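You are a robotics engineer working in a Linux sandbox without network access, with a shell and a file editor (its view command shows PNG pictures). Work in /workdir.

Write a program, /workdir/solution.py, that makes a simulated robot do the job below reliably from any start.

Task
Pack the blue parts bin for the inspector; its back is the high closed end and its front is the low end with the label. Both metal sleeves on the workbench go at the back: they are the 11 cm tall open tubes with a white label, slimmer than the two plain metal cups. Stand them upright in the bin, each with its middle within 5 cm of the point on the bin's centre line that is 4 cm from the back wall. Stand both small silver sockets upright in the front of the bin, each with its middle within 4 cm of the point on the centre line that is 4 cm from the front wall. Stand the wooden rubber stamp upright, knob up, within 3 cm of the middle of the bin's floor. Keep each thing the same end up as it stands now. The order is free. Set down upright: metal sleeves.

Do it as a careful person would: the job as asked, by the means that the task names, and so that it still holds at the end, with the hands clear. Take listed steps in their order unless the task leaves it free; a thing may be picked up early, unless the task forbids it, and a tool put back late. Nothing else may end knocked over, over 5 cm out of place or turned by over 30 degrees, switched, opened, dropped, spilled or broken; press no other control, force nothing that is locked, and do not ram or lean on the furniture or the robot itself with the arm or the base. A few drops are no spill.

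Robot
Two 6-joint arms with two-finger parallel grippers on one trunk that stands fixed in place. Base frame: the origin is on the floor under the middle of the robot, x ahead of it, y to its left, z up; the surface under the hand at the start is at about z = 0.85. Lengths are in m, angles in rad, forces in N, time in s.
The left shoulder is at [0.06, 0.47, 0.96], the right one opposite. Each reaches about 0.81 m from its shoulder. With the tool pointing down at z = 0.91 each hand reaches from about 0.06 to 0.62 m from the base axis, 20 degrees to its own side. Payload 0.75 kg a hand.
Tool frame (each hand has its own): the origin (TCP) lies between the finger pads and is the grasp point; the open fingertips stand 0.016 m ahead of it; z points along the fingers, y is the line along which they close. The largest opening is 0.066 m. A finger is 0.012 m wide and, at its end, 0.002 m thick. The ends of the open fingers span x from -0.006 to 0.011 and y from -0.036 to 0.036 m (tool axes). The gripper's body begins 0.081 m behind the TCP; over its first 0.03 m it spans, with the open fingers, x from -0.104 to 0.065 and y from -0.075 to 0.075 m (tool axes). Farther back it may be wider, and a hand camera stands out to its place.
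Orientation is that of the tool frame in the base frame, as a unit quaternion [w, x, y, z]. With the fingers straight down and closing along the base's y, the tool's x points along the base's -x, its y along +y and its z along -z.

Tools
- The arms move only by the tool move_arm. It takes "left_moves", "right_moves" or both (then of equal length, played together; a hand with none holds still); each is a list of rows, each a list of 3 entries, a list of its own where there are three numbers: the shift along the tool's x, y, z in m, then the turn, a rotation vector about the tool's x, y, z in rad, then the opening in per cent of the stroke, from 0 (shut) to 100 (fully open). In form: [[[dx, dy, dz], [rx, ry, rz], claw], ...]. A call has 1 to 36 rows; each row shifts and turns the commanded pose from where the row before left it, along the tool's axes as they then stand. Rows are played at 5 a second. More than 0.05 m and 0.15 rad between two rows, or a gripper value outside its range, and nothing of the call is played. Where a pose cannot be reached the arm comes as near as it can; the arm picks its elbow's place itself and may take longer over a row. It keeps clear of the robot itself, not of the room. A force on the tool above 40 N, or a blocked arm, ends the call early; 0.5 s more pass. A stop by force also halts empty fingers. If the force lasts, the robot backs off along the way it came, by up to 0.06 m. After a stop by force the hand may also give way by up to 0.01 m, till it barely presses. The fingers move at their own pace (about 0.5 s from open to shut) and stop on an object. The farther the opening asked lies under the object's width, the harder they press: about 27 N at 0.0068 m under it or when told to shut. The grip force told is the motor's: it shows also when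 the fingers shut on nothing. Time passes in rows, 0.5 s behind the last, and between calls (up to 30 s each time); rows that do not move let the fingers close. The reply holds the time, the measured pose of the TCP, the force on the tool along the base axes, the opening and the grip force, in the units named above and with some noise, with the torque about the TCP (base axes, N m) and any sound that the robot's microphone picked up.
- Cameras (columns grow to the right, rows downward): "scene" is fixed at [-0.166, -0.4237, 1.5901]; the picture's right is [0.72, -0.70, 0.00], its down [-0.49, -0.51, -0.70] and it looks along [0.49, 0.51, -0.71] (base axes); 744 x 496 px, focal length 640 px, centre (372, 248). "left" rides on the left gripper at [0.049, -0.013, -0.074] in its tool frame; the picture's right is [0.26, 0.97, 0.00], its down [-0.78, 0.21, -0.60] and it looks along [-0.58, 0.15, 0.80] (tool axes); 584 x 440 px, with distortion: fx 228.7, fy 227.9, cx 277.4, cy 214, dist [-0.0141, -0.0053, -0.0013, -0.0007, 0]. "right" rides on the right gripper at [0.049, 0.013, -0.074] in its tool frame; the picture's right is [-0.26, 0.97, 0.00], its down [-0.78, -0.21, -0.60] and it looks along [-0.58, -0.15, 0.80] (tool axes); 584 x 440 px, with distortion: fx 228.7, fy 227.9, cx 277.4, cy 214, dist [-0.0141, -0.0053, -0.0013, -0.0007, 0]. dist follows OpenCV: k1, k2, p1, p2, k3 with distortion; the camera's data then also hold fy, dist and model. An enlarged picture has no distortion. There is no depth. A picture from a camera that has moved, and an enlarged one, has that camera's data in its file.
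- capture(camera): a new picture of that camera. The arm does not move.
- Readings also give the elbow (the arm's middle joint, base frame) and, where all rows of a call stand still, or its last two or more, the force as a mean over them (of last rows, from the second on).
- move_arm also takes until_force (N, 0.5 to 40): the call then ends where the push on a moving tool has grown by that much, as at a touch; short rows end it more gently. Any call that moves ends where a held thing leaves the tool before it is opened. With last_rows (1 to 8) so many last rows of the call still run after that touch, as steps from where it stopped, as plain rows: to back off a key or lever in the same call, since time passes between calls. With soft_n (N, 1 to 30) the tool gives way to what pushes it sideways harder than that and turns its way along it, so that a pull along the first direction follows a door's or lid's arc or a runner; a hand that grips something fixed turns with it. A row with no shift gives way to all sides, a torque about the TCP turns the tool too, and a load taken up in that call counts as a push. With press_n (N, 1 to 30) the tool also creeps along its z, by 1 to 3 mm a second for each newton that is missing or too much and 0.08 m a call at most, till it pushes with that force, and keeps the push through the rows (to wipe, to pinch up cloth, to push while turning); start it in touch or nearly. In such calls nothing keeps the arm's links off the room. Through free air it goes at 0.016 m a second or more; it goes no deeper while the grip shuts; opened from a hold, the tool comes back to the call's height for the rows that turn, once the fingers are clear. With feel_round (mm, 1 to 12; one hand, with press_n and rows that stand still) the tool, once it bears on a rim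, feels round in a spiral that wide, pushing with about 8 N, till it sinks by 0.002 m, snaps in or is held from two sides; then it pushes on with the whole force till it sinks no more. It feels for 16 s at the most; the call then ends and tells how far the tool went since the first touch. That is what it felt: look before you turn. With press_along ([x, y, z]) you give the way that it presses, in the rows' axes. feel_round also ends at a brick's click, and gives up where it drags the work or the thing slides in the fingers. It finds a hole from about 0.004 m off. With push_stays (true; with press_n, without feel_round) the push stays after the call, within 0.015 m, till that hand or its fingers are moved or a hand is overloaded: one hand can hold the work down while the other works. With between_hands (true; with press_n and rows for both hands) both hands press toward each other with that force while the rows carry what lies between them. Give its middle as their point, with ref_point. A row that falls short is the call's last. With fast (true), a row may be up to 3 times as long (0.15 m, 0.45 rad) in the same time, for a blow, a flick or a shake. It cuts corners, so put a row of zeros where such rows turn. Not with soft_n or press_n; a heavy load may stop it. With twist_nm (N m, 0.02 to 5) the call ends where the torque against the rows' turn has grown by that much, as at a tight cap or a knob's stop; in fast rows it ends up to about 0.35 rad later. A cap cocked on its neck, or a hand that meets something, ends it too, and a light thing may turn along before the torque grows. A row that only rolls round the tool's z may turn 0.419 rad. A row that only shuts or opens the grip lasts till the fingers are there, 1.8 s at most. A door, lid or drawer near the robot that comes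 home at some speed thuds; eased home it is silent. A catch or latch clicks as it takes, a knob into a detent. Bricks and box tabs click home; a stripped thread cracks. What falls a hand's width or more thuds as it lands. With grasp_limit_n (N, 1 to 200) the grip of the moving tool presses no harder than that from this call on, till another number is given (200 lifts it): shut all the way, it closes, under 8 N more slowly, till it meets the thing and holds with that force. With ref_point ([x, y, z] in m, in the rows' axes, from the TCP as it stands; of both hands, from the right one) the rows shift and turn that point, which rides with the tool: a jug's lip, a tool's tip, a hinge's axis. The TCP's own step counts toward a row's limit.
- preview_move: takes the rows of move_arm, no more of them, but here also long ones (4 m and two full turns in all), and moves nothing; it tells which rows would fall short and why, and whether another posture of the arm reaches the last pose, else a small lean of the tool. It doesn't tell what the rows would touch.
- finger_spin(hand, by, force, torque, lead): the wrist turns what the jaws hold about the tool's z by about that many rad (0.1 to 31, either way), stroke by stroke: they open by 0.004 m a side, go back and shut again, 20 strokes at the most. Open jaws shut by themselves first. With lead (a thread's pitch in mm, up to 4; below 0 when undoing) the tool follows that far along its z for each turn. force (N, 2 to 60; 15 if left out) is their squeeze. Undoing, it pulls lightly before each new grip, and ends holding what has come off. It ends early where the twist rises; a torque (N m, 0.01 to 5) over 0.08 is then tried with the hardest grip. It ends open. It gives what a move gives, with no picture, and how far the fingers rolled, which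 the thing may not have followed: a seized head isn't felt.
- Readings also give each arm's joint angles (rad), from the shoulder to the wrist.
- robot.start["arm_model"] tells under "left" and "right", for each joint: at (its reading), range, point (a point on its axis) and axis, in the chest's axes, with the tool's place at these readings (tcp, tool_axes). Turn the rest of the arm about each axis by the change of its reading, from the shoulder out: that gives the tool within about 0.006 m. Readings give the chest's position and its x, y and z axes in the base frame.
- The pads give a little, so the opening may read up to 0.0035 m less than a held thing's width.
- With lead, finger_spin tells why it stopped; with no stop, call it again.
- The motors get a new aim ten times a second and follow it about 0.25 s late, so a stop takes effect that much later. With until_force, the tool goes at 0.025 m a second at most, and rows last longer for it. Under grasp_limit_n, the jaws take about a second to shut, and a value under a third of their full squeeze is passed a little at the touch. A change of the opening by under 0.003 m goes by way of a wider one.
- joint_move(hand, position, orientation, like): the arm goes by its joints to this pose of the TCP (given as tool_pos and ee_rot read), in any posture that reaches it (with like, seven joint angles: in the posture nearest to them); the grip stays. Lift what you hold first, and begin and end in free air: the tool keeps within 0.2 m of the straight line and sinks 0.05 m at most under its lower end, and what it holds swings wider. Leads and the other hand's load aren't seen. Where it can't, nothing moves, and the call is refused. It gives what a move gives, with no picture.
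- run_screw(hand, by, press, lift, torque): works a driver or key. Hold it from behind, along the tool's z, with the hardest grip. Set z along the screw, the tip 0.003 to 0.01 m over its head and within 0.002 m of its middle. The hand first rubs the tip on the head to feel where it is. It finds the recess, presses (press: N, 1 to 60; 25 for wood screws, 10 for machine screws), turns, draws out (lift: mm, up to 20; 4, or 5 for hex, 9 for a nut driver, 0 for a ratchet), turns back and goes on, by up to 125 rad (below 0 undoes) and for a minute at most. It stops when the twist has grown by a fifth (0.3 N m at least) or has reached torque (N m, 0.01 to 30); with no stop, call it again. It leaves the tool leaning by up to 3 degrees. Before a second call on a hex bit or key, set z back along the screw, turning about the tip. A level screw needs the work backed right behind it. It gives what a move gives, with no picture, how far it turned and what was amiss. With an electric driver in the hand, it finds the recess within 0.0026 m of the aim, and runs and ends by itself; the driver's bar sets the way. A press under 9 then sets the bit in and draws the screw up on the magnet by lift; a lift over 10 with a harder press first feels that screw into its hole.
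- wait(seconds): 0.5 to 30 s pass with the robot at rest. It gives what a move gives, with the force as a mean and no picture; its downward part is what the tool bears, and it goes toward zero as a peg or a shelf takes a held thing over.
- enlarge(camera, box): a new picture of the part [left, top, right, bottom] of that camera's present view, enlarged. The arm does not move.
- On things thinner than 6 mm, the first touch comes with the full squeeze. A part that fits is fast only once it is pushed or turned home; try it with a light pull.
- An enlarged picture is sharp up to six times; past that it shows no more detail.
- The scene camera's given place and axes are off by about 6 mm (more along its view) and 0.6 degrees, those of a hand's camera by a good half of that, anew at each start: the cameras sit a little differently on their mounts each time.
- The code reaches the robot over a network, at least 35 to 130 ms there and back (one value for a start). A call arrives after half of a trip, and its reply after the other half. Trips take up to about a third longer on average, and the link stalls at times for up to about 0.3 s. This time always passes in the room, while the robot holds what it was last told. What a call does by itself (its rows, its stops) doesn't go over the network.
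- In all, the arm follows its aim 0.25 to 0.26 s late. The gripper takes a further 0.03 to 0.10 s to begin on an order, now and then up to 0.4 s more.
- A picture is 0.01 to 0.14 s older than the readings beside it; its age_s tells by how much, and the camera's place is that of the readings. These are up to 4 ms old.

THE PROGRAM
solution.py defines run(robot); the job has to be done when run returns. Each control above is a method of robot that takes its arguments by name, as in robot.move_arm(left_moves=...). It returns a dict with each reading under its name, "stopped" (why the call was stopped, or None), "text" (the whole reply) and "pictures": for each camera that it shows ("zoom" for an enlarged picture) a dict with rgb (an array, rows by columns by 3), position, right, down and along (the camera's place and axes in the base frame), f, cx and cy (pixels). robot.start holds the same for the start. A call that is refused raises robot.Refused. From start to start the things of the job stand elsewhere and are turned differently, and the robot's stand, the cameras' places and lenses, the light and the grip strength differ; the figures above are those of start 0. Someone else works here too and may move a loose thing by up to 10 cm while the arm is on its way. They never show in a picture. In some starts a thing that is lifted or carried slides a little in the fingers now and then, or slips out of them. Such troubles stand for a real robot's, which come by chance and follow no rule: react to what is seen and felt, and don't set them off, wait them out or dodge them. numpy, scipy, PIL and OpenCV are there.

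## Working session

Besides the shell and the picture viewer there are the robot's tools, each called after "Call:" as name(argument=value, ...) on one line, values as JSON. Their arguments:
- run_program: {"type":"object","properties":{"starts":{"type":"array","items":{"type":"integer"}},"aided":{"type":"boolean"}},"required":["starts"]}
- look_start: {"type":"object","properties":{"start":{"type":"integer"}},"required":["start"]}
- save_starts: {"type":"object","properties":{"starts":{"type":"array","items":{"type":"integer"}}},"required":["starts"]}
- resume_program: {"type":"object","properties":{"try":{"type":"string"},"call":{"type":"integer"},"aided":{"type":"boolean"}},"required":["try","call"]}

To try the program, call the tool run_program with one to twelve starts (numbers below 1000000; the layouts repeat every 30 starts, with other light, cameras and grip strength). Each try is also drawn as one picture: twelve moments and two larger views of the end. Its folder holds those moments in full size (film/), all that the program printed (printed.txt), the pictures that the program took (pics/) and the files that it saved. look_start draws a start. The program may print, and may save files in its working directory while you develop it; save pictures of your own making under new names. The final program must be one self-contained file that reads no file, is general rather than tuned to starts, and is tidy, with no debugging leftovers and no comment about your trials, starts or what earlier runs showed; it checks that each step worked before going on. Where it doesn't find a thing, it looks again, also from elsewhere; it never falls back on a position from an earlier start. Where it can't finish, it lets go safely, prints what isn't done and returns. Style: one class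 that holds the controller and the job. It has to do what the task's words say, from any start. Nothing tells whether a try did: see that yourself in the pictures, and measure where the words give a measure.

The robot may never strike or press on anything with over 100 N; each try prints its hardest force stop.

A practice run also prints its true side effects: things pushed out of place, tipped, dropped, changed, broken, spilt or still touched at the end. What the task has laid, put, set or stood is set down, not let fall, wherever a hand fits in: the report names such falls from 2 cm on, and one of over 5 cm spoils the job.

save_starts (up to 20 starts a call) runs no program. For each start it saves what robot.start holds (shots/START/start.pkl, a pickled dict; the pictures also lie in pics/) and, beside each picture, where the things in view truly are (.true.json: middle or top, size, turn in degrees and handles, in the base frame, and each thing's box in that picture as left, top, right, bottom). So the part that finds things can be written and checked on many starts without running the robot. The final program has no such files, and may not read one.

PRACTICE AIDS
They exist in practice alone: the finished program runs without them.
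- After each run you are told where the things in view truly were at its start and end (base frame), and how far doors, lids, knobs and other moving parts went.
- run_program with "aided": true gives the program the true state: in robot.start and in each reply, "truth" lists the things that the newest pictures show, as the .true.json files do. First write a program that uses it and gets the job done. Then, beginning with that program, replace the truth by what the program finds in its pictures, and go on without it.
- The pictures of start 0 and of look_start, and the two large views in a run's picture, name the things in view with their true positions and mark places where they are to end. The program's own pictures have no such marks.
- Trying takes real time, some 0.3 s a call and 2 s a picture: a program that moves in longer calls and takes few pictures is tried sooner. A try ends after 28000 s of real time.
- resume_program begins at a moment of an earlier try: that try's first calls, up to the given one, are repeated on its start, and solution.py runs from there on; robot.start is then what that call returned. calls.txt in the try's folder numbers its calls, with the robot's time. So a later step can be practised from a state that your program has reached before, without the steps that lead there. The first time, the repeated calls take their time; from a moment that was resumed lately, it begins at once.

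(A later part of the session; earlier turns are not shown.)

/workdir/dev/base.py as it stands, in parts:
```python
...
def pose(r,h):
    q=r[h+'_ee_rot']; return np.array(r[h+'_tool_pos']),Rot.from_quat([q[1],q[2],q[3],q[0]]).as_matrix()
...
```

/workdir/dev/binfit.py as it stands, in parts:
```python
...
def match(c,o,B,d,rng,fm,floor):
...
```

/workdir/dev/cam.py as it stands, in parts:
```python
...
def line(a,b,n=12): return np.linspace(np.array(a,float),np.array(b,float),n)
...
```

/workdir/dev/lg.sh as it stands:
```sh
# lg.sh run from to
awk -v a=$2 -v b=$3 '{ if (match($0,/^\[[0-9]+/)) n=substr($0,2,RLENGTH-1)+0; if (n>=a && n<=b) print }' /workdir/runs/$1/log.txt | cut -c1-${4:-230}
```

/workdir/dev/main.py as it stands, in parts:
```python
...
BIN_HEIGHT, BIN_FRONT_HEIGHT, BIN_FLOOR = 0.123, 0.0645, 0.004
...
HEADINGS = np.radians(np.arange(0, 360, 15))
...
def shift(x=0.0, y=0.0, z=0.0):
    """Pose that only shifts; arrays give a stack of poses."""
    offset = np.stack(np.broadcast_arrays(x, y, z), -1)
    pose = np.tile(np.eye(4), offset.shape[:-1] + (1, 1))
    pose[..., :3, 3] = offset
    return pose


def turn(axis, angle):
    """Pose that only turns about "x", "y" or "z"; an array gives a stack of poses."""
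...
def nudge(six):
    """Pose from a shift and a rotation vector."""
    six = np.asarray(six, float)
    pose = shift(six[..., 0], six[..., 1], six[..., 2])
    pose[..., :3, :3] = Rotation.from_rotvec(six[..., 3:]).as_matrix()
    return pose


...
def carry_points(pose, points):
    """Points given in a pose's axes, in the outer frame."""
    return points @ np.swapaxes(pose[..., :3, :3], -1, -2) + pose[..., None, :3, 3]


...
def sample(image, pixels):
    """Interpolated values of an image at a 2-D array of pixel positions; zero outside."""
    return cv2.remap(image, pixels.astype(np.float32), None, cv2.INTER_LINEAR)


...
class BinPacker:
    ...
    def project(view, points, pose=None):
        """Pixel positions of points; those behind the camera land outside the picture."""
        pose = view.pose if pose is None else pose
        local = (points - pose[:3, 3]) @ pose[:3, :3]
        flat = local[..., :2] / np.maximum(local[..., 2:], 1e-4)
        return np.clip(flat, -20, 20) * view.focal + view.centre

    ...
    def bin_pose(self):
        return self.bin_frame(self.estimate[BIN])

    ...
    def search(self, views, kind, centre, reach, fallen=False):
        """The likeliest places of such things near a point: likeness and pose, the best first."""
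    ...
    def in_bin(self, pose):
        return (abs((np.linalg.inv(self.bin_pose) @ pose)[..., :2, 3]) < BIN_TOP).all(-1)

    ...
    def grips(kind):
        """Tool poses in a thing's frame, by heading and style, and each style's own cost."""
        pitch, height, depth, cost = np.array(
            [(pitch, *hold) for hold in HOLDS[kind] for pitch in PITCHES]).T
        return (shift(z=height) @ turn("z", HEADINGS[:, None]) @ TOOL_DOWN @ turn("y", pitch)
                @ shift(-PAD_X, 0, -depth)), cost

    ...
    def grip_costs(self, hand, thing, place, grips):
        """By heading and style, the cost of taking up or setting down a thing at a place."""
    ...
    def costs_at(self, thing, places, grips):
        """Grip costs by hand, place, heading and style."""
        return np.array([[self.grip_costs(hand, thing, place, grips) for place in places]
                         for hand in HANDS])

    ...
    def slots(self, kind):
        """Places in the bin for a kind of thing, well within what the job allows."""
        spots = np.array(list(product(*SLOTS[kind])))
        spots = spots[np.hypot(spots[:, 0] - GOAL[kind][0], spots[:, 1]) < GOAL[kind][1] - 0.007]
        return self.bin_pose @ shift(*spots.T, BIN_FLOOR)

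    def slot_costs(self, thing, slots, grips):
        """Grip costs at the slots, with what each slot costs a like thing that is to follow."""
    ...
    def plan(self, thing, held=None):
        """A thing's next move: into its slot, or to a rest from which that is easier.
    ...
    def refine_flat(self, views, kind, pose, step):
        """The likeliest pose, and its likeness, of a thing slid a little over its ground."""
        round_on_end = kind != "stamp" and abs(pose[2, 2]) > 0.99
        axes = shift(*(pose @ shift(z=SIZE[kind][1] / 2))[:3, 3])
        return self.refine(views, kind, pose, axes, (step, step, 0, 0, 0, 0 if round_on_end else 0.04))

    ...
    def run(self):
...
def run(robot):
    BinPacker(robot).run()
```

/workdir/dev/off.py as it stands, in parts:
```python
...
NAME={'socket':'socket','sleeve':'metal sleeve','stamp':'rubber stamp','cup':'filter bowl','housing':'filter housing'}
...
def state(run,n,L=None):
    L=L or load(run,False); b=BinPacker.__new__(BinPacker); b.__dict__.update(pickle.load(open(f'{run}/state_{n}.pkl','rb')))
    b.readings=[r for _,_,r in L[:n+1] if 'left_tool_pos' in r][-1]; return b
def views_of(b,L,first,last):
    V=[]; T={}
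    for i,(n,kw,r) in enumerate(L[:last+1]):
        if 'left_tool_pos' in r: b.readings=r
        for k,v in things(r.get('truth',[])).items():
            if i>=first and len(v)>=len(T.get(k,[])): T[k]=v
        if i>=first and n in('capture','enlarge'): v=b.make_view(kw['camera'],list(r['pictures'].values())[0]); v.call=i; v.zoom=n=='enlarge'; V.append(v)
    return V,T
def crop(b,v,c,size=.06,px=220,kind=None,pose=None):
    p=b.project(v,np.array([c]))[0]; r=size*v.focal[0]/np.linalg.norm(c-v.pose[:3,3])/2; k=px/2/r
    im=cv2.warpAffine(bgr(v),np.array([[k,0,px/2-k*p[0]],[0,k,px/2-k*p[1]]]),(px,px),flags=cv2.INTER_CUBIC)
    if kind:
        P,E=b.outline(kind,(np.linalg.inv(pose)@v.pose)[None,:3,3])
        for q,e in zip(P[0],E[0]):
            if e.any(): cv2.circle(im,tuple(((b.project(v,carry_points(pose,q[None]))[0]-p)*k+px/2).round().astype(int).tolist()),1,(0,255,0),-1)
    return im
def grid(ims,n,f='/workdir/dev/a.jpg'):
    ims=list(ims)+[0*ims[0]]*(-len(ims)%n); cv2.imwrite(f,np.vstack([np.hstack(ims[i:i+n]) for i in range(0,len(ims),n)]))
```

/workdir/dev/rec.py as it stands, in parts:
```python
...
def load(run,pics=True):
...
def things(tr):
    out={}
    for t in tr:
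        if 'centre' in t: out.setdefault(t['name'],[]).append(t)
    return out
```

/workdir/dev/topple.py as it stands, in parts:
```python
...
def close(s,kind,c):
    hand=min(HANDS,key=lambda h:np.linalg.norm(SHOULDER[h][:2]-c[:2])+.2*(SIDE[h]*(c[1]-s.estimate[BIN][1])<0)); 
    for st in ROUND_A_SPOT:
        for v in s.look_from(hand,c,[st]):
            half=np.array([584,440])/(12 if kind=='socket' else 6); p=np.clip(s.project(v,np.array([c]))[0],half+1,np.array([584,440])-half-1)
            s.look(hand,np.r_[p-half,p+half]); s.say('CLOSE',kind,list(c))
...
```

Call:
run_program(starts=[0,1,5,6], aided=true)

```text
start 0: the program ran to its end; ended at 281 s after 182 calls; force stops 0; side effects: sleeve tipped; socket tipped; picture: runs/015_start0/film.png
truly, at the start (base frame, m): socket middle [0.301, 0.086, 0.864], turned 42.0 degrees; parts bin top [0.38, -0.078, 0.854], turned -91.0 degrees; socket middle [0.294, -0.328, 0.864], turned 147.0 degrees; rubber stamp middle [0.305, 0.172, 0.889], turned -90.0 degrees; metal sleeve middle [0.406, 0.083, 0.905], turned -95.0 degrees; metal sleeve middle [0.316, -0.236, 0.905], turned 72.0 degrees; parts bin middle [0.38, -0.078, 0.912], turned -91.0 degrees; scouring pad middle [0.545, -0.255, 0.855]; filter housing middle [0.605, 0.165, 0.995], turned -86.0 degrees; filter bowl middle [0.54, 0.375, 0.91], turned -90.0 degrees; dust cap middle [0.57, -0.53, 0.858], turned -90.0 degrees; sander trigger middle [0.751, -0.293, 0.902], turned to -0.0 degrees (shut 0.0, open 6.0); belt sander middle [0.669, -0.332, 0.868], turned -90.0 degrees; filter bowl middle [0.65, 0.39, 0.91], turned -90.0 degrees
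truly, at the end (base frame, m): socket middle [0.314, 0.135, 0.875], turned 164.0 degrees; parts bin top [0.38, -0.078, 0.854], turned -91.0 degrees; socket middle [0.298, -0.33, 0.864], turned 133.0 degrees; rubber stamp middle [0.316, 0.16, 0.889], turned -76.0 degrees; metal sleeve middle [0.419, 0.15, 0.879], turned 9.0 degrees; metal sleeve middle [0.316, -0.236, 0.905], turned 72.0 degrees; filter bowl middle [0.54, 0.375, 0.91], turned -90.0 degrees; sponge middle [0.54, 0.52, 0.866]; dust cap middle [0.57, -0.53, 0.858], turned -90.0 degrees; nut middle [0.592, 0.64, 0.868], turned -50.0 degrees; nut middle [0.592, 0.678, 0.868], turned -90.0 degrees; steel parts dish middle [0.6, 0.66, 0.871], turned -90.0 degrees; filter bowl middle [0.65, 0.39, 0.91], turned -90.0 degrees
truly, parts that move: sander trigger turns from 0 (shut) to 6 (open) degrees: -0 at the start, -0 to -0 on the way, -0 at the end
97 toppled sleeve; 116 toppled stamp; 134 left hand out of reach, approached as far as the arm can: row 1 (row 1: the; 135 toppled socket; 156 toppled socket; 159 sleeve [0.419, 0.15, 0.879] 90; 172 socket [0.314, 0.135, 0.875] 90
Not done: not standing in its place in the bin: sleeve, sleeve, stamp, socket, socket. cpu 22

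start 1: the program ran to its end; ended at 272 s after 180 calls; force stops 0; side effects: sleeve tipped; socket tipped; socket was let fall 4 cm into its place; picture: runs/015_start1/film.png
truly, at the start (base frame, m): socket middle [0.28, 0.109, 0.864], turned -162.0 degrees; parts bin top [0.359, -0.063, 0.854], turned -97.0 degrees; socket middle [0.3, -0.267, 0.864], turned 6.0 degrees; rubber stamp middle [0.327, 0.203, 0.889], turned -90.0 degrees; metal sleeve middle [0.396, 0.14, 0.905], turned 73.0 degrees; metal sleeve middle [0.376, -0.319, 0.905], turned 2.0 degrees; parts bin middle [0.359, -0.063, 0.912], turned -97.0 degrees; scouring pad middle [0.545, -0.255, 0.855]; filter housing middle [0.605, 0.165, 0.995], turned -86.0 degrees; filter bowl middle [0.54, 0.375, 0.91], turned -90.0 degrees; sander trigger middle [0.751, -0.293, 0.902], turned to -0.0 degrees (shut 0.0, open 6.0); dust cap middle [0.57, -0.53, 0.858], turned -90.0 degrees; belt sander middle [0.669, -0.332, 0.868], turned -90.0 degrees
truly, at the end (base frame, m): socket middle [0.352, 0.173, 0.859], turned -87.0 degrees; socket middle [0.3, -0.268, 0.864], turned 9.0 degrees; rubber stamp middle [0.307, 0.195, 0.889], turned -46.0 degrees; metal sleeve middle [0.397, 0.196, 0.88], turned 14.0 degrees; metal sleeve middle [0.376, -0.319, 0.905], turned 2.0 degrees; filter bowl middle [0.54, 0.375, 0.91], turned -90.0 degrees; sponge middle [0.54, 0.52, 0.866]; dust cap middle [0.57, -0.53, 0.858], turned -90.0 degrees
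truly, parts that move: sander trigger turns from 0 (shut) to 6 (open) degrees: -0 at the start, -0 to -0 on the way, -0 at the end
99 toppled sleeve; 101 lost stamp(330,203,889) err(20,10,0) T0; 101 take failed stamp; 107 find_again True stamp(311,193,889) err(1,-0,0) T0; 126 toppled socket; 157 sleeve [0.397, 0.196, 0.88] 90; 170 socket [0.352, 0.173, 0.859] 91
Not done: not standing in its place in the bin: sleeve, sleeve, stamp, socket, socket. cpu 22

start 5: the program ran to its end; ended at 287 s after 185 calls; force stops 1, the hardest at 40 N; side effects: socket tipped; socket was dropped, not set down; socket was let fall 7 cm into its place; picture: runs/015_start5/film.png
truly, at the start (base frame, m): socket middle [0.276, 0.055, 0.864], turned -124.0 degrees; parts bin top [0.348, -0.124, 0.854], turned 88.0 degrees; socket middle [0.29, -0.387, 0.864], turned -111.0 degrees; rubber stamp middle [0.391, 0.224, 0.889], turned -90.0 degrees; metal sleeve middle [0.425, 0.05, 0.905], turned -5.0 degrees; metal sleeve middle [0.345, -0.318, 0.905], turned 1.0 degrees; parts bin middle [0.348, -0.124, 0.912], turned 88.0 degrees; scouring pad middle [0.545, -0.305, 0.855]; filter housing middle [0.605, 0.115, 0.995], turned -86.0 degrees; filter bowl middle [0.54, 0.325, 0.91], turned -90.0 degrees
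truly, at the end (base frame, m): socket middle [0.363, -0.033, 0.858], turned -163.0 degrees; parts bin top [0.348, -0.124, 0.854], turned 88.0 degrees; socket middle [0.297, -0.393, 0.864], turned -105.0 degrees; rubber stamp middle [0.39, 0.224, 0.889], turned -90.0 degrees; metal sleeve middle [0.435, 0.037, 0.905], turned -7.0 degrees; metal sleeve middle [0.345, -0.318, 0.905], turned 1.0 degrees; filter bowl middle [0.54, 0.325, 0.91], turned -90.0 degrees; dust cap middle [0.57, -0.58, 0.858], turned -90.0 degrees; scouring pad middle [0.545, -0.305, 0.855]
truly, parts that move: sander trigger turns from 0 (shut) to 6 (open) degrees: -0 at the start, -0 to -0 on the way, -0 at the end
102 toppled sleeve; 146 stopped in row 11 (left hand): the force on the tool passed its limit at 40; 148 toppled socket; 168 toppled socket; 175 socket [0.363, -0.033, 0.858] 90
Not done: not standing in its place in the bin: sleeve, sleeve, stamp, socket, socket. cpu 22

start 6: the program ran to its end; ended at 296 s after 192 calls; force stops 0; side effects: sleeve tipped; socket tipped; socket tipped; socket was let fall 5 cm into its place; socket was let fall 3 cm into its place; metal sleeve was let fall 4 cm into its place; picture: runs/015_start6/film.png
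truly, at the start (base frame, m): socket middle [0.313, -0.021, 0.864], turned 109.0 degrees; parts bin top [0.42, -0.15, 0.854], turned -90.0 degrees; socket middle [0.319, -0.441, 0.864], turned -61.0 degrees; rubber stamp middle [0.32, 0.111, 0.889], turned -90.0 degrees; metal sleeve middle [0.416, -0.001, 0.905], turned -14.0 degrees; metal sleeve middle [0.374, -0.364, 0.905], turned 172.0 degrees; parts bin middle [0.42, -0.15, 0.912], turned -90.0 degrees; sponge middle [0.59, 0.47, 0.866]; filter bowl middle [0.59, 0.325, 0.91], turned -90.0 degrees; nut middle [0.642, 0.59, 0.868], turned -50.0 degrees; scouring pad middle [0.595, -0.305, 0.855]; nut middle [0.642, 0.628, 0.868], turned -90.0 degrees; steel parts dish middle [0.65, 0.61, 0.871], turned -90.0 degrees; nut middle [0.662, 0.609, 0.868], turned -70.0 degrees; filter bowl middle [0.7, 0.34, 0.91], turned -90.0 degrees
truly, at the end (base frame, m): socket middle [0.324, 0.003, 0.859], turned -43.0 degrees; parts bin top [0.42, -0.15, 0.854], turned -90.0 degrees; socket middle [0.282, -0.51, 0.859], turned -20.0 degrees; rubber stamp middle [0.337, 0.107, 0.889], turned -57.0 degrees; metal sleeve middle [0.451, 0.044, 0.88], turned -7.0 degrees; metal sleeve middle [0.374, -0.364, 0.905], turned 172.0 degrees; sponge middle [0.59, 0.47, 0.866]; filter bowl middle [0.59, 0.325, 0.91], turned -90.0 degrees; dust cap middle [0.62, -0.58, 0.858], turned -90.0 degrees
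97 toppled sleeve; 117 toppled stamp; 136 toppled socket; 157 toppled socket; 159 sleeve [0.451, 0.044, 0.88] 90; 174 socket [0.324, 0.003, 0.859] 90; 185 socket [0.282, -0.51, 0.859] 90
Not done: not standing in its place in the bin: sleeve, sleeve, stamp, socket, socket. cpu 22
```

```bash
cd /workdir && sh dev/lg.sh 015_start5 140 150 300; cat > dev/t26.py <<'E'
from off import *
import re
def closeups(run):
    L=load(run); n=max(int(f.split('_')[-1][:-4]) for f in glob.glob(run+'/state_*.pkl')); b=state(run,n,L); V,_=views_of(b,L,45,len(L)); V={v.call:v for v in V}; out={}
    for l in open(run+'/log.txt'):
        m=re.match(r'\[(\d+) t\d+\] CLOSE (\w+) (.*)',l)
        if m:
            i=int(m[1]); c=np.array(eval(m[3])); T=things(L[i-1][2]['truth']).get(NAME[m[2]],[]); t=min(T,key=lambda t:np.linalg.norm(t['centre']-c)) if T else None
            o=out.setdefault(m[3],SimpleNamespace(b=b,kind=m[2],c=c,zooms=[],views=[],t=None,name='%s:%d'%(run[5:],i),early=i<n)); o.zooms.append(V[i]); o.views.append(V[i-1])
            if t and np.linalg.norm(t['centre']-c)<.03: o.t=t
    return list(out.values())
if __name__=='__main__':
    X=[o for r in sorted(glob.glob('runs/015*')) for o in closeups(r)]
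    grid([crop(o.b,v,o.c,.05,190) for o in X if o.kind=='socket' and (not o.early or o.name[9] in '05') for v in o.zooms],9)
    grid([crop(o.b,v,o.c,.16,200) for o in X if o.kind=='sleeve' for v in o.zooms],9,'dev/b.jpg')
    for o in X:
        if not o.early: print(o.name,o.t,len(o.zooms),o.zooms[0].rgb.shape,o.zooms[0].focal)
E
python dev/t26.py
```

```text
[141 t224]  lower True 0 (0,0,0)(0,0,0)(0,0,0)(0,0,0) [3.4, -5.5, 5.5] 2.7
[142 t225]  gap 0 -> 17.5 [3.4, -5.5, 5.5] foot 0 tilt 0
[145 t229]  lift True (-1,3,-12)(0,0,-3)(-1,0,-2)
  !! call 146 t 232.3 ['stopped in row 11 (left hand): the force on the tool passed its limit at 40 N (the readings are from after the stop); the commanded pose is now the measured one']
[147 t234]  gap 66 -> 65.8 [0.2, -0.1, 1.0] foot 63 tilt 44
[148 t235] ** toppled socket
015_start0:162 {'name': 'metal sleeve', 'centre': [0.419, 0.15, 0.879], 'size': [0.06, 0.058, 0.11], 'yaw': 9.0, 'tilt': 90, 'foot_top_z': [0.843, 0.915]} 3 (443, 584, 3) [676.1 676.1]
015_start0:175 {'name': 'socket', 'centre': [0.314, 0.135, 0.875], 'size': [0.019, 0.018, 0.028], 'yaw': 164.0, 'tilt': 90, 'foot_top_z': [0.862, 0.888]} 3 (443, 584, 3) [1369. 1369.]
015_start1:160 {'name': 'metal sleeve', 'centre': [0.397, 0.196, 0.88], 'size': [0.06, 0.058, 0.11], 'yaw': 14.0, 'tilt': 90, 'foot_top_z': [0.847, 0.914]} 3 (443, 584, 3) [675.7 675.7]
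015_start1:173 {'name': 'socket', 'centre': [0.352, 0.173, 0.859], 'size': [0.019, 0.018, 0.028], 'yaw': -87.0, 'tilt': 91, 'foot_top_z': [0.849, 0.87]} 3 (443, 584, 3) [1369. 1369.]
015_start5:178 {'name': 'socket', 'centre': [0.363, -0.033, 0.858], 'size': [0.019, 0.018, 0.028], 'yaw': -163.0, 'tilt': 90, 'foot_top_z': [0.845, 0.871]} 3 (443, 584, 3) [1369. 1369.]
015_start6:163 {'name': 'metal sleeve', 'centre': [0.451, 0.044, 0.88], 'size': [0.06, 0.058, 0.11], 'yaw': -7.0, 'tilt': 90, 'foot_top_z': [0.848, 0.912]} 3 (443, 584, 3) [675.5 675.5]
015_start6:178 {'name': 'socket', 'centre': [0.324, 0.003, 0.859], 'size': [0.019, 0.018, 0.028], 'yaw': -43.0, 'tilt': 90, 'foot_top_z': [0.848, 0.87]} 3 (443, 584, 3) [1367.3 1367.3]
015_start6:188 {'name': 'socket', 'centre': [0.282, -0.51, 0.859], 'size': [0.019, 0.018, 0.028], 'yaw': -20.0, 'tilt': 90, 'foot_top_z': [0.848, 0.87]} 2 (443, 584, 3) [1351.4 1351.4]
```

View /workdir/dev/a.jpg

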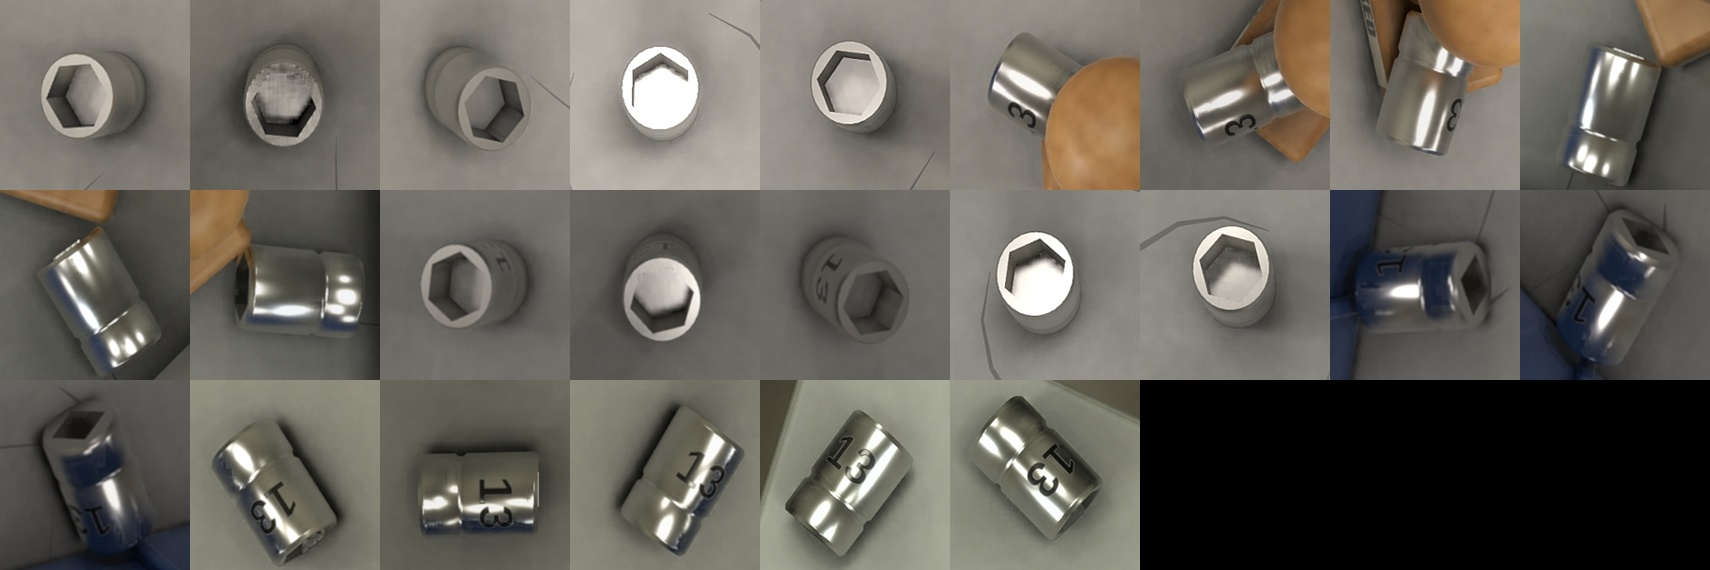

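View /workdir/dev/b.jpg

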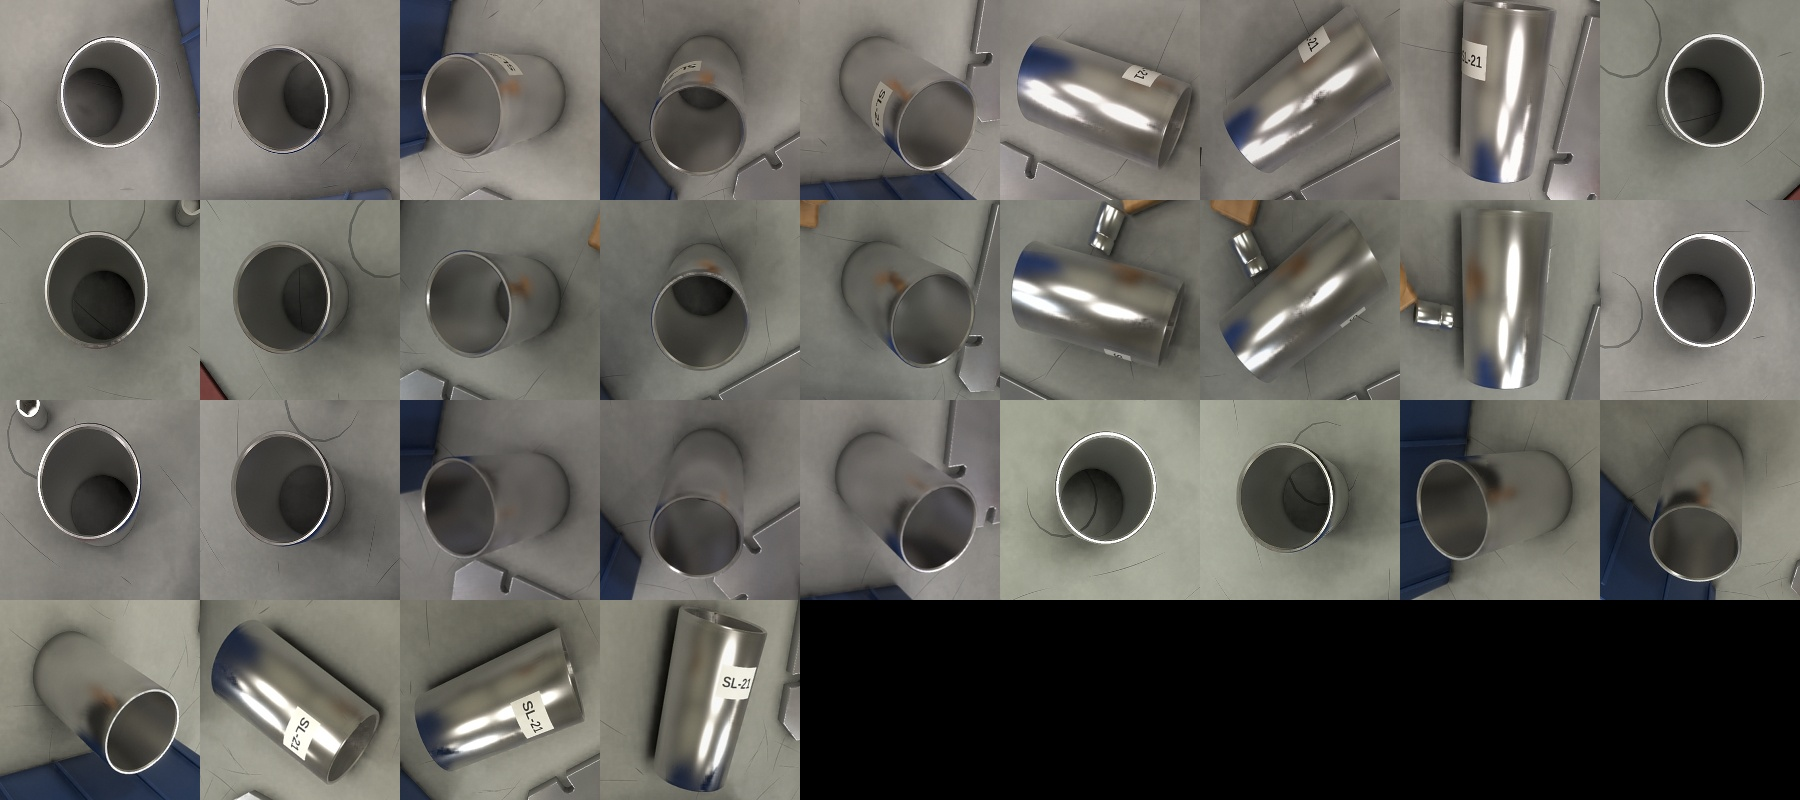

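```bash
cd /workdir && cat > dev/t27.py <<'E'
from t26 import *
import copy
def half(v):
    w=copy.copy(v); w.rgb=cv2.resize(v.rgb[:442],None,fx=.5,fy=.5,interpolation=cv2.INTER_AREA); w.free=v.free[:442:2,::2].copy(); w.focal=v.focal/2; w.centre=(v.centre+.5)/2-.5; w.edges=None; return w
X=[o for r in sorted(glob.glob('runs/015*')) for o in closeups(r)]; ims=[]
for o in X:
    b=o.b
    if o.early:
        b=o.b=copy.copy(b); b.things=[]
    o.full=o.zooms
    if o.kind=='socket': o.zooms=[half(v) for v in o.zooms]
    r=[]
    for fallen in (False,True):
        S=b.search(o.views,o.kind,o.c[:2],.025,fallen); l,p=S[0]; per=[b.refine_flat([v],o.kind,p,.002) for v in o.zooms]
        r.append('%.2f %s'%(l,np.round(((p@shift(z=SIZE[o.kind][1]/2))[:2,3]-o.c[:2])*1e3))+' '+' '.join('%.2f'%l for _,l in per))
        if fallen!=o.early: o.pose=p; o.poses=[p for p,_ in per]
    print(o.name,o.kind,'stand' if o.early else 'LYING',' | '.join(r))
    if not o.early:
        R,H=SIZE[o.kind]
        for v,p in list(zip(o.full,o.poses))[:2]:
            e=(np.linalg.inv(p)@v.pose)[:3,3]; a,z=np.meshgrid(np.arctan2(e[1],e[0])+np.linspace(-1.5,1.5,200),np.linspace(1.1,-.1,360)*H)
            im=sample(v.rgb,b.project(v,carry_points(p,np.dstack([R*np.cos(a),R*np.sin(a),z]))))[...,::-1].astype(np.uint8).copy()
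            for k in range(11): cv2.line(im,(0,30+30*k),(12,30+30*k),(0,0,255))
            ims.append(im)
grid(ims,8); pickle.dump(X,open('/tmp/close.pkl','wb'))
E
python dev/t27.py
```

```text
015_start0:48 socket stand 0.64 [ 1. -0.] 0.86 0.79 0.77 | 0.40 [1. 3.] 0.38 0.29 0.33
015_start0:58 socket stand 0.75 [-1. -1.] 0.92 0.89 | 0.38 [ 2. -3.] 0.47 0.39
015_start0:64 sleeve stand 0.85 [ 1. -2.] 0.93 0.84 | 0.32 [18. 23.] 0.37 0.28
015_start0:71 sleeve stand 0.75 [2. 1.] 0.83 0.81 0.78 | 0.27 [-11.  -9.] 0.15 0.23 0.19
015_start0:162 sleeve LYING 0.10 [-3. -5.] 0.19 0.16 0.04 | 0.71 [0. 4.] 0.79 0.59 0.78
015_start0:175 socket LYING 0.29 [ 2. -5.] 0.40 0.28 0.29 | 0.28 [19. -9.] 0.43 0.31 0.34
015_start1:48 socket stand 0.56 [-1. -1.] 0.86 0.87 0.83 | 0.38 [-1.  1.] 0.36 0.41 0.37
015_start1:58 socket stand 0.78 [ 0. -1.] 0.93 0.91 | 0.41 [-1.  6.] 0.41 0.35
015_start1:64 sleeve stand 0.86 [ 0. -1.] 0.94 0.89 0.83 | 0.31 [-25.  20.] 0.38 0.24 0.21
015_start1:74 sleeve stand 0.69 [-1.  1.] 0.83 0.79 0.77 | 0.25 [ 16. -15.] 0.20 0.22 0.17
015_start1:160 sleeve LYING 0.15 [-3. 28.] 0.12 0.13 0.27 | 0.62 [4. 0.] 0.69 0.62 0.83
015_start1:173 socket LYING 0.31 [-21.   9.] 0.31 0.33 0.00 | 0.58 [-27.   5.] 0.65 0.60 0.00
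015_start5:48 socket stand 0.70 [-1. -0.] 0.84 0.90 0.70 | 0.42 [1. 1.] 0.40 0.39 0.25
015_start5:58 socket stand 0.76 [-1. -1.] 0.92 0.89 | 0.43 [-4.  4.] 0.45 0.39
015_start5:64 sleeve stand 0.88 [-0. -1.] 0.95 0.93 0.88 | 0.29 [-11.   7.] 0.30 0.20 0.20
015_start5:74 sleeve stand 0.70 [0. 2.] 0.81 0.74 0.81 | 0.33 [ 17. -16.] 0.29 0.22 0.38
015_start5:178 socket LYING 0.30 [0. 1.] 0.46 0.29 0.27 | 0.53 [2. 1.] 0.56 0.65 0.60
015_start6:48 socket stand 0.80 [-0. -0.] 0.73 0.66 0.78 | 0.50 [ 2. -5.] 0.42 0.34 0.46
015_start6:58 socket stand 0.74 [-2. -0.] 0.92 0.90 | 0.45 [-2. -4.] 0.42 0.40
015_start6:64 sleeve stand 0.86 [-0. -0.] 0.94 0.87 | 0.30 [-12.   4.] 0.14 0.30
015_start6:71 sleeve stand 0.74 [ 1. -1.] 0.82 0.79 0.85 | 0.33 [ 17. -19.] 0.39 0.26 0.30
015_start6:163 sleeve LYING 0.20 [-29.  16.] 0.20 0.10 0.08 | 0.76 [ 5. -3.] 0.86 0.80 0.83
015_start6:178 socket LYING 0.26 [5. 8.] 0.34 0.32 0.25 | 0.49 [ 5. -3.] 0.75 0.76 0.83
015_start6:188 socket LYING 0.37 [3. 4.] 0.32 0.57 | 0.61 [-2. -2.] 0.77 0.75
```

View /workdir/dev/a.jpg

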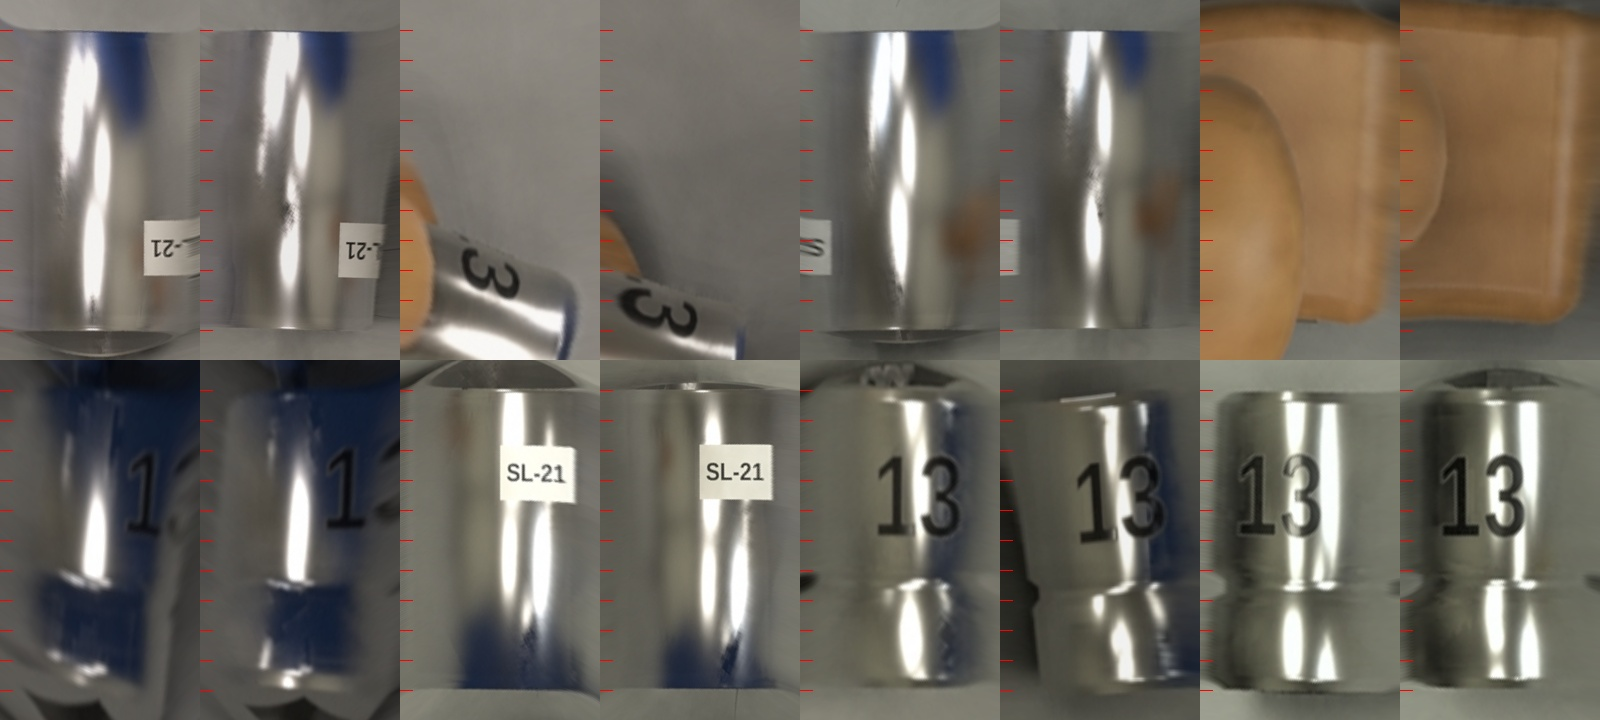

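```bash
cd /workdir && ls runs/014_start18/ | grep state | tr '\n' ' '; cat > dev/t28.py <<'E'
from off import *
for n in (127,250):
    b=state('runs/014_start18',n); t=[t for t in b.parts if b.in_bin(t.pose)][0]; print((np.linalg.inv(b.bin_pose)@t.pose)[:3,3]*1e3)
    G,sc=b.grips('socket'); r=b.bin_pose@shift(.02,0,BIN_FLOOR)
    for p in (r,t.pose):
        c=b.costs_at(t,[p],G)[:,0]+sc; print('R',c[1].min(0)[:30])
    print('slots',(b.slot_costs(t,b.slots('socket'),G)[1].min((0,1)))[:30])
E
python dev/t28.py; sh dev/lg.sh 014_start18 86 150 | grep -i "plan"
```

```text
state_127.pkl state_168.pkl state_208.pkl state_250.pkl state_294.pkl state_333.pkl state_373.pkl state_413.pkl state_424.pkl state_430.pkl state_44.pkl state_470.pkl state_510.pkl state_520.pkl state_86.pkl [86 t142] PLAN socket left cost 23.2 pitch 5 to bin(20,-0) up 1
[107 t168] replan socket left cost 53.6 pitch 4 to (300,120) up 1
[109 t172] replan socket left cost 53.6 pitch 4 to (300,120) up 1
[127 t195] PLAN socket left cost 25.1 pitch 5 to bin(20,0) up 1
[148 t220] replan socket left cost 53.7 pitch 3 to (300,120) up 1
[150 t225] replan socket left cost 53.7 pitch 3 to (300,120) up 1Traceback (most recent call last):
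  File "/workdir/dev/t28.py", line 3, in <module>
    b=state('runs/014_start18',n); t=[t for t in b.parts if b.in_bin(t.pose)][0]; print((np.linalg.inv(b.bin_pose)@t.pose)[:3,3]*1e3)
                                     ~~~~~~~~~~~~~~~~~~~~~~~~~~~~~~~~~~~~~~~~^^^
IndexError: list index out of range
```

```bash
cd /workdir && sh dev/lg.sh 014_start18 100 112; cat > dev/t28.py <<'E'
from off import *
b=state('runs/014_start18',86); t=min(b.parts,key=lambda t:np.linalg.norm(t.pose[:2,3]-(.3,.12)))
m=b.plan(t); print(m.cost); G,sc=b.grips('socket'); r=b.bin_pose@shift(.02,0,BIN_FLOOR)
for d in ((0,0),(.002,0),(-.002,0),(0,.002),(0,-.002)):
    c=b.costs_at(t,[r@shift(*d)],G)[:,0]+sc; print(d,'L',c[0].min(0)[:15],'R',c[1].min(0)[:15])
print('slots',(b.slot_costs(t,b.slots('socket'),G)[1].min((0,1)))[:15])
for e in np.r_[np.eye(6),-np.eye(6)]*[.002,.002,.002,.02,.02,.02]:
    print(e*1e3,b.grip_costs('left',t,r,turn('z',HEADINGS[:,None])@m.grip@nudge(e)).min())
E
python dev/t28.py
```

```text
[100 t159]  gap 0 -> 15.9 [2.6, -3.1, 6.2] foot 0 tilt 0
[105 t165]  lift True (-3,4,-12)(0,0,-3)(-1,1,-2)(-1,2,1)(1,2,0)
[107 t168]  in hand (1,1,0) 7 deg socket(351,-43,1037) tilt17 err(-1,-0,1) T17
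[107 t168]  bin True 0.94 [72] (0,-1,1)
[107 t168]  review 
[107 t168] replan socket left cost 53.6 pitch 4 to (300,120) up 1
[109 t172]  in hand (-1,1,-0) 0 deg socket(300,117,1022) err(-2,1,0) T2
[109 t172]  review 0.78 sleeve(451,98,905) err(-4,1,0) T0
[109 t172] replan socket left cost 53.6 pitch 4 to (300,120) up 1
23.216519337504533
(0, 0) L [inf inf inf inf inf inf inf inf inf 9.4 inf inf inf inf inf] R [ inf  inf  inf  inf  inf  inf  inf 13.7  1.9  inf  inf  inf  inf  inf  inf]
(0.002, 0) L [inf inf inf inf inf inf inf inf inf  9. inf inf inf inf inf] R [ inf  inf  inf  inf  inf  inf  inf 13.7  1.9  inf  inf  inf  inf  inf  inf]
(-0.002, 0) L [ inf  inf  inf  inf  inf  inf  inf  inf  inf 11.7  inf  inf  inf  inf  inf] R [ inf  inf  inf  inf  inf  inf  inf 13.7  1.9  inf  inf  inf  inf  inf  inf]
(0, 0.002) L [ inf  inf  inf  inf  inf  inf  inf  inf  inf 15.3  inf  inf  inf  inf  inf] R [ inf  inf  inf  inf  inf  inf  inf  3.7  1.4 12.9  inf  inf  inf  inf  inf]
(0, -0.002) L [inf inf inf inf inf inf inf inf inf 7.7 inf inf inf inf inf] R [ inf  inf  inf  inf  inf  inf  inf  3.7  1.4 12.9  inf  inf  inf  inf  inf]
slots [inf inf inf inf 8.6 1.  0.6 0.6 1.6 3.9 inf inf inf inf inf]
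[2. 0. 0. 0. 0. 0.] 15.042872760119415
[0. 2. 0. 0. 0. 0.] 9.028051486595754
[0. 0. 2. 0. 0. 0.] inf
[ 0.  0.  0. 20.  0.  0.] 10.544335886240727
[ 0.  0.  0.  0. 20.  0.] 9.929044912313941
[ 0.  0.  0.  0.  0. 20.] 9.386884340518193
[-2. -0. -0. -0. -0. -0.] 8.132918120815514
[-0. -2. -0. -0. -0. -0.] 11.39378289659636
[-0. -0. -2. -0. -0. -0.] 8.079013380783952
[ -0.  -0.  -0. -20.  -0.  -0.] 12.453346437085209
[ -0.  -0.  -0.  -0. -20.  -0.] 12.746805950188495
[ -0.  -0.  -0.  -0.  -0. -20.] 9.576001894834555
```

```bash
cd /workdir && cat > dev/rv.py <<'E'
import re,glob,sys,numpy as np
D={}
for a in sys.argv[1:]:
  for f in sorted(glob.glob('runs/%s*/log.txt'%a)):
    for l in open(f):
        if ' review ' in l:
            for m in re.finditer(r'(-?[\d.]+) (\w+)\([^)]*\)( tilt\d+)? err\(([^)]*)\) T(\d+)',l):
                e=np.hypot(*eval(m[4])[:2]); D.setdefault((m[2],e<12),[]).append((float(m[1]),round(e),f[5:-8]+l.split()[0]))
for k,v in sorted(D.items()):
    v.sort(); print(k,len(v),np.round(np.percentile([x[0] for x in v],[1,5,25,50,95]),2),'err',np.percentile([x[1] for x in v],[50,90,99]),v[:7] if k[1] else v[-5:])
E
python dev/rv.py 014 013
```

```text
('sleeve', np.False_) 4 [-0.11 -0.09  0.03  0.18  0.61] err [44.5  79.9  81.79] [(-0.12, 82, '014_start18[421'), (0.08, 75, '014_start2[127'), (0.28, 14, '014_start51[143'), (0.67, 13, '014_start51[131')]
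('sleeve', np.True_) 219 [0.63 0.67 0.75 0.8  0.89] err [2.  4.2 6. ] [(0.55, 7, '014_start17[46'), (0.62, 3, '014_start18[257'), (0.63, 1, '014_start12[247'), (0.63, 4, '014_start17[85'), (0.64, 2, '014_start34[321'), (0.65, 1, '014_start17[271'), (0.65, 1, '014_start27[213')]
('socket', np.False_) 3 [0.03 0.03 0.03 0.03 0.06] err [54.   80.4  86.34] [(0.03, 41, '014_start7[180'), (0.03, 54, '013_start7[179'), (0.06, 87, '014_start17[129')]
('socket', np.True_) 352 [0.44 0.55 0.67 0.73 0.84] err [1.   3.   8.49] [(0.4, 1, '013_start7[192'), (0.43, 3, '014_start2[46'), (0.44, 3, '013_start2[46'), (0.44, 3, '014_start18[430'), (0.44, 4, '013_start4[46'), (0.48, 1, '014_start17[271'), (0.49, 3, '014_start18[133')]
('stamp', np.False_) 1 [0. 0. 0. 0. 0.] err [18. 18. 18.] [(0.0, 18, '013_start2[173')]
('stamp', np.True_) 190 [0.53 0.59 0.69 0.72 0.81] err [1.   4.   7.11] [(0.23, 9, '014_start17[261'), (0.49, 4, '014_start18[430'), (0.53, 6, '014_start12[244'), (0.54, 0, '014_start2[250'), (0.54, 1, '014_start27[331'), (0.55, 1, '014_start34[281'), (0.56, 2, '014_start18[438')]
```

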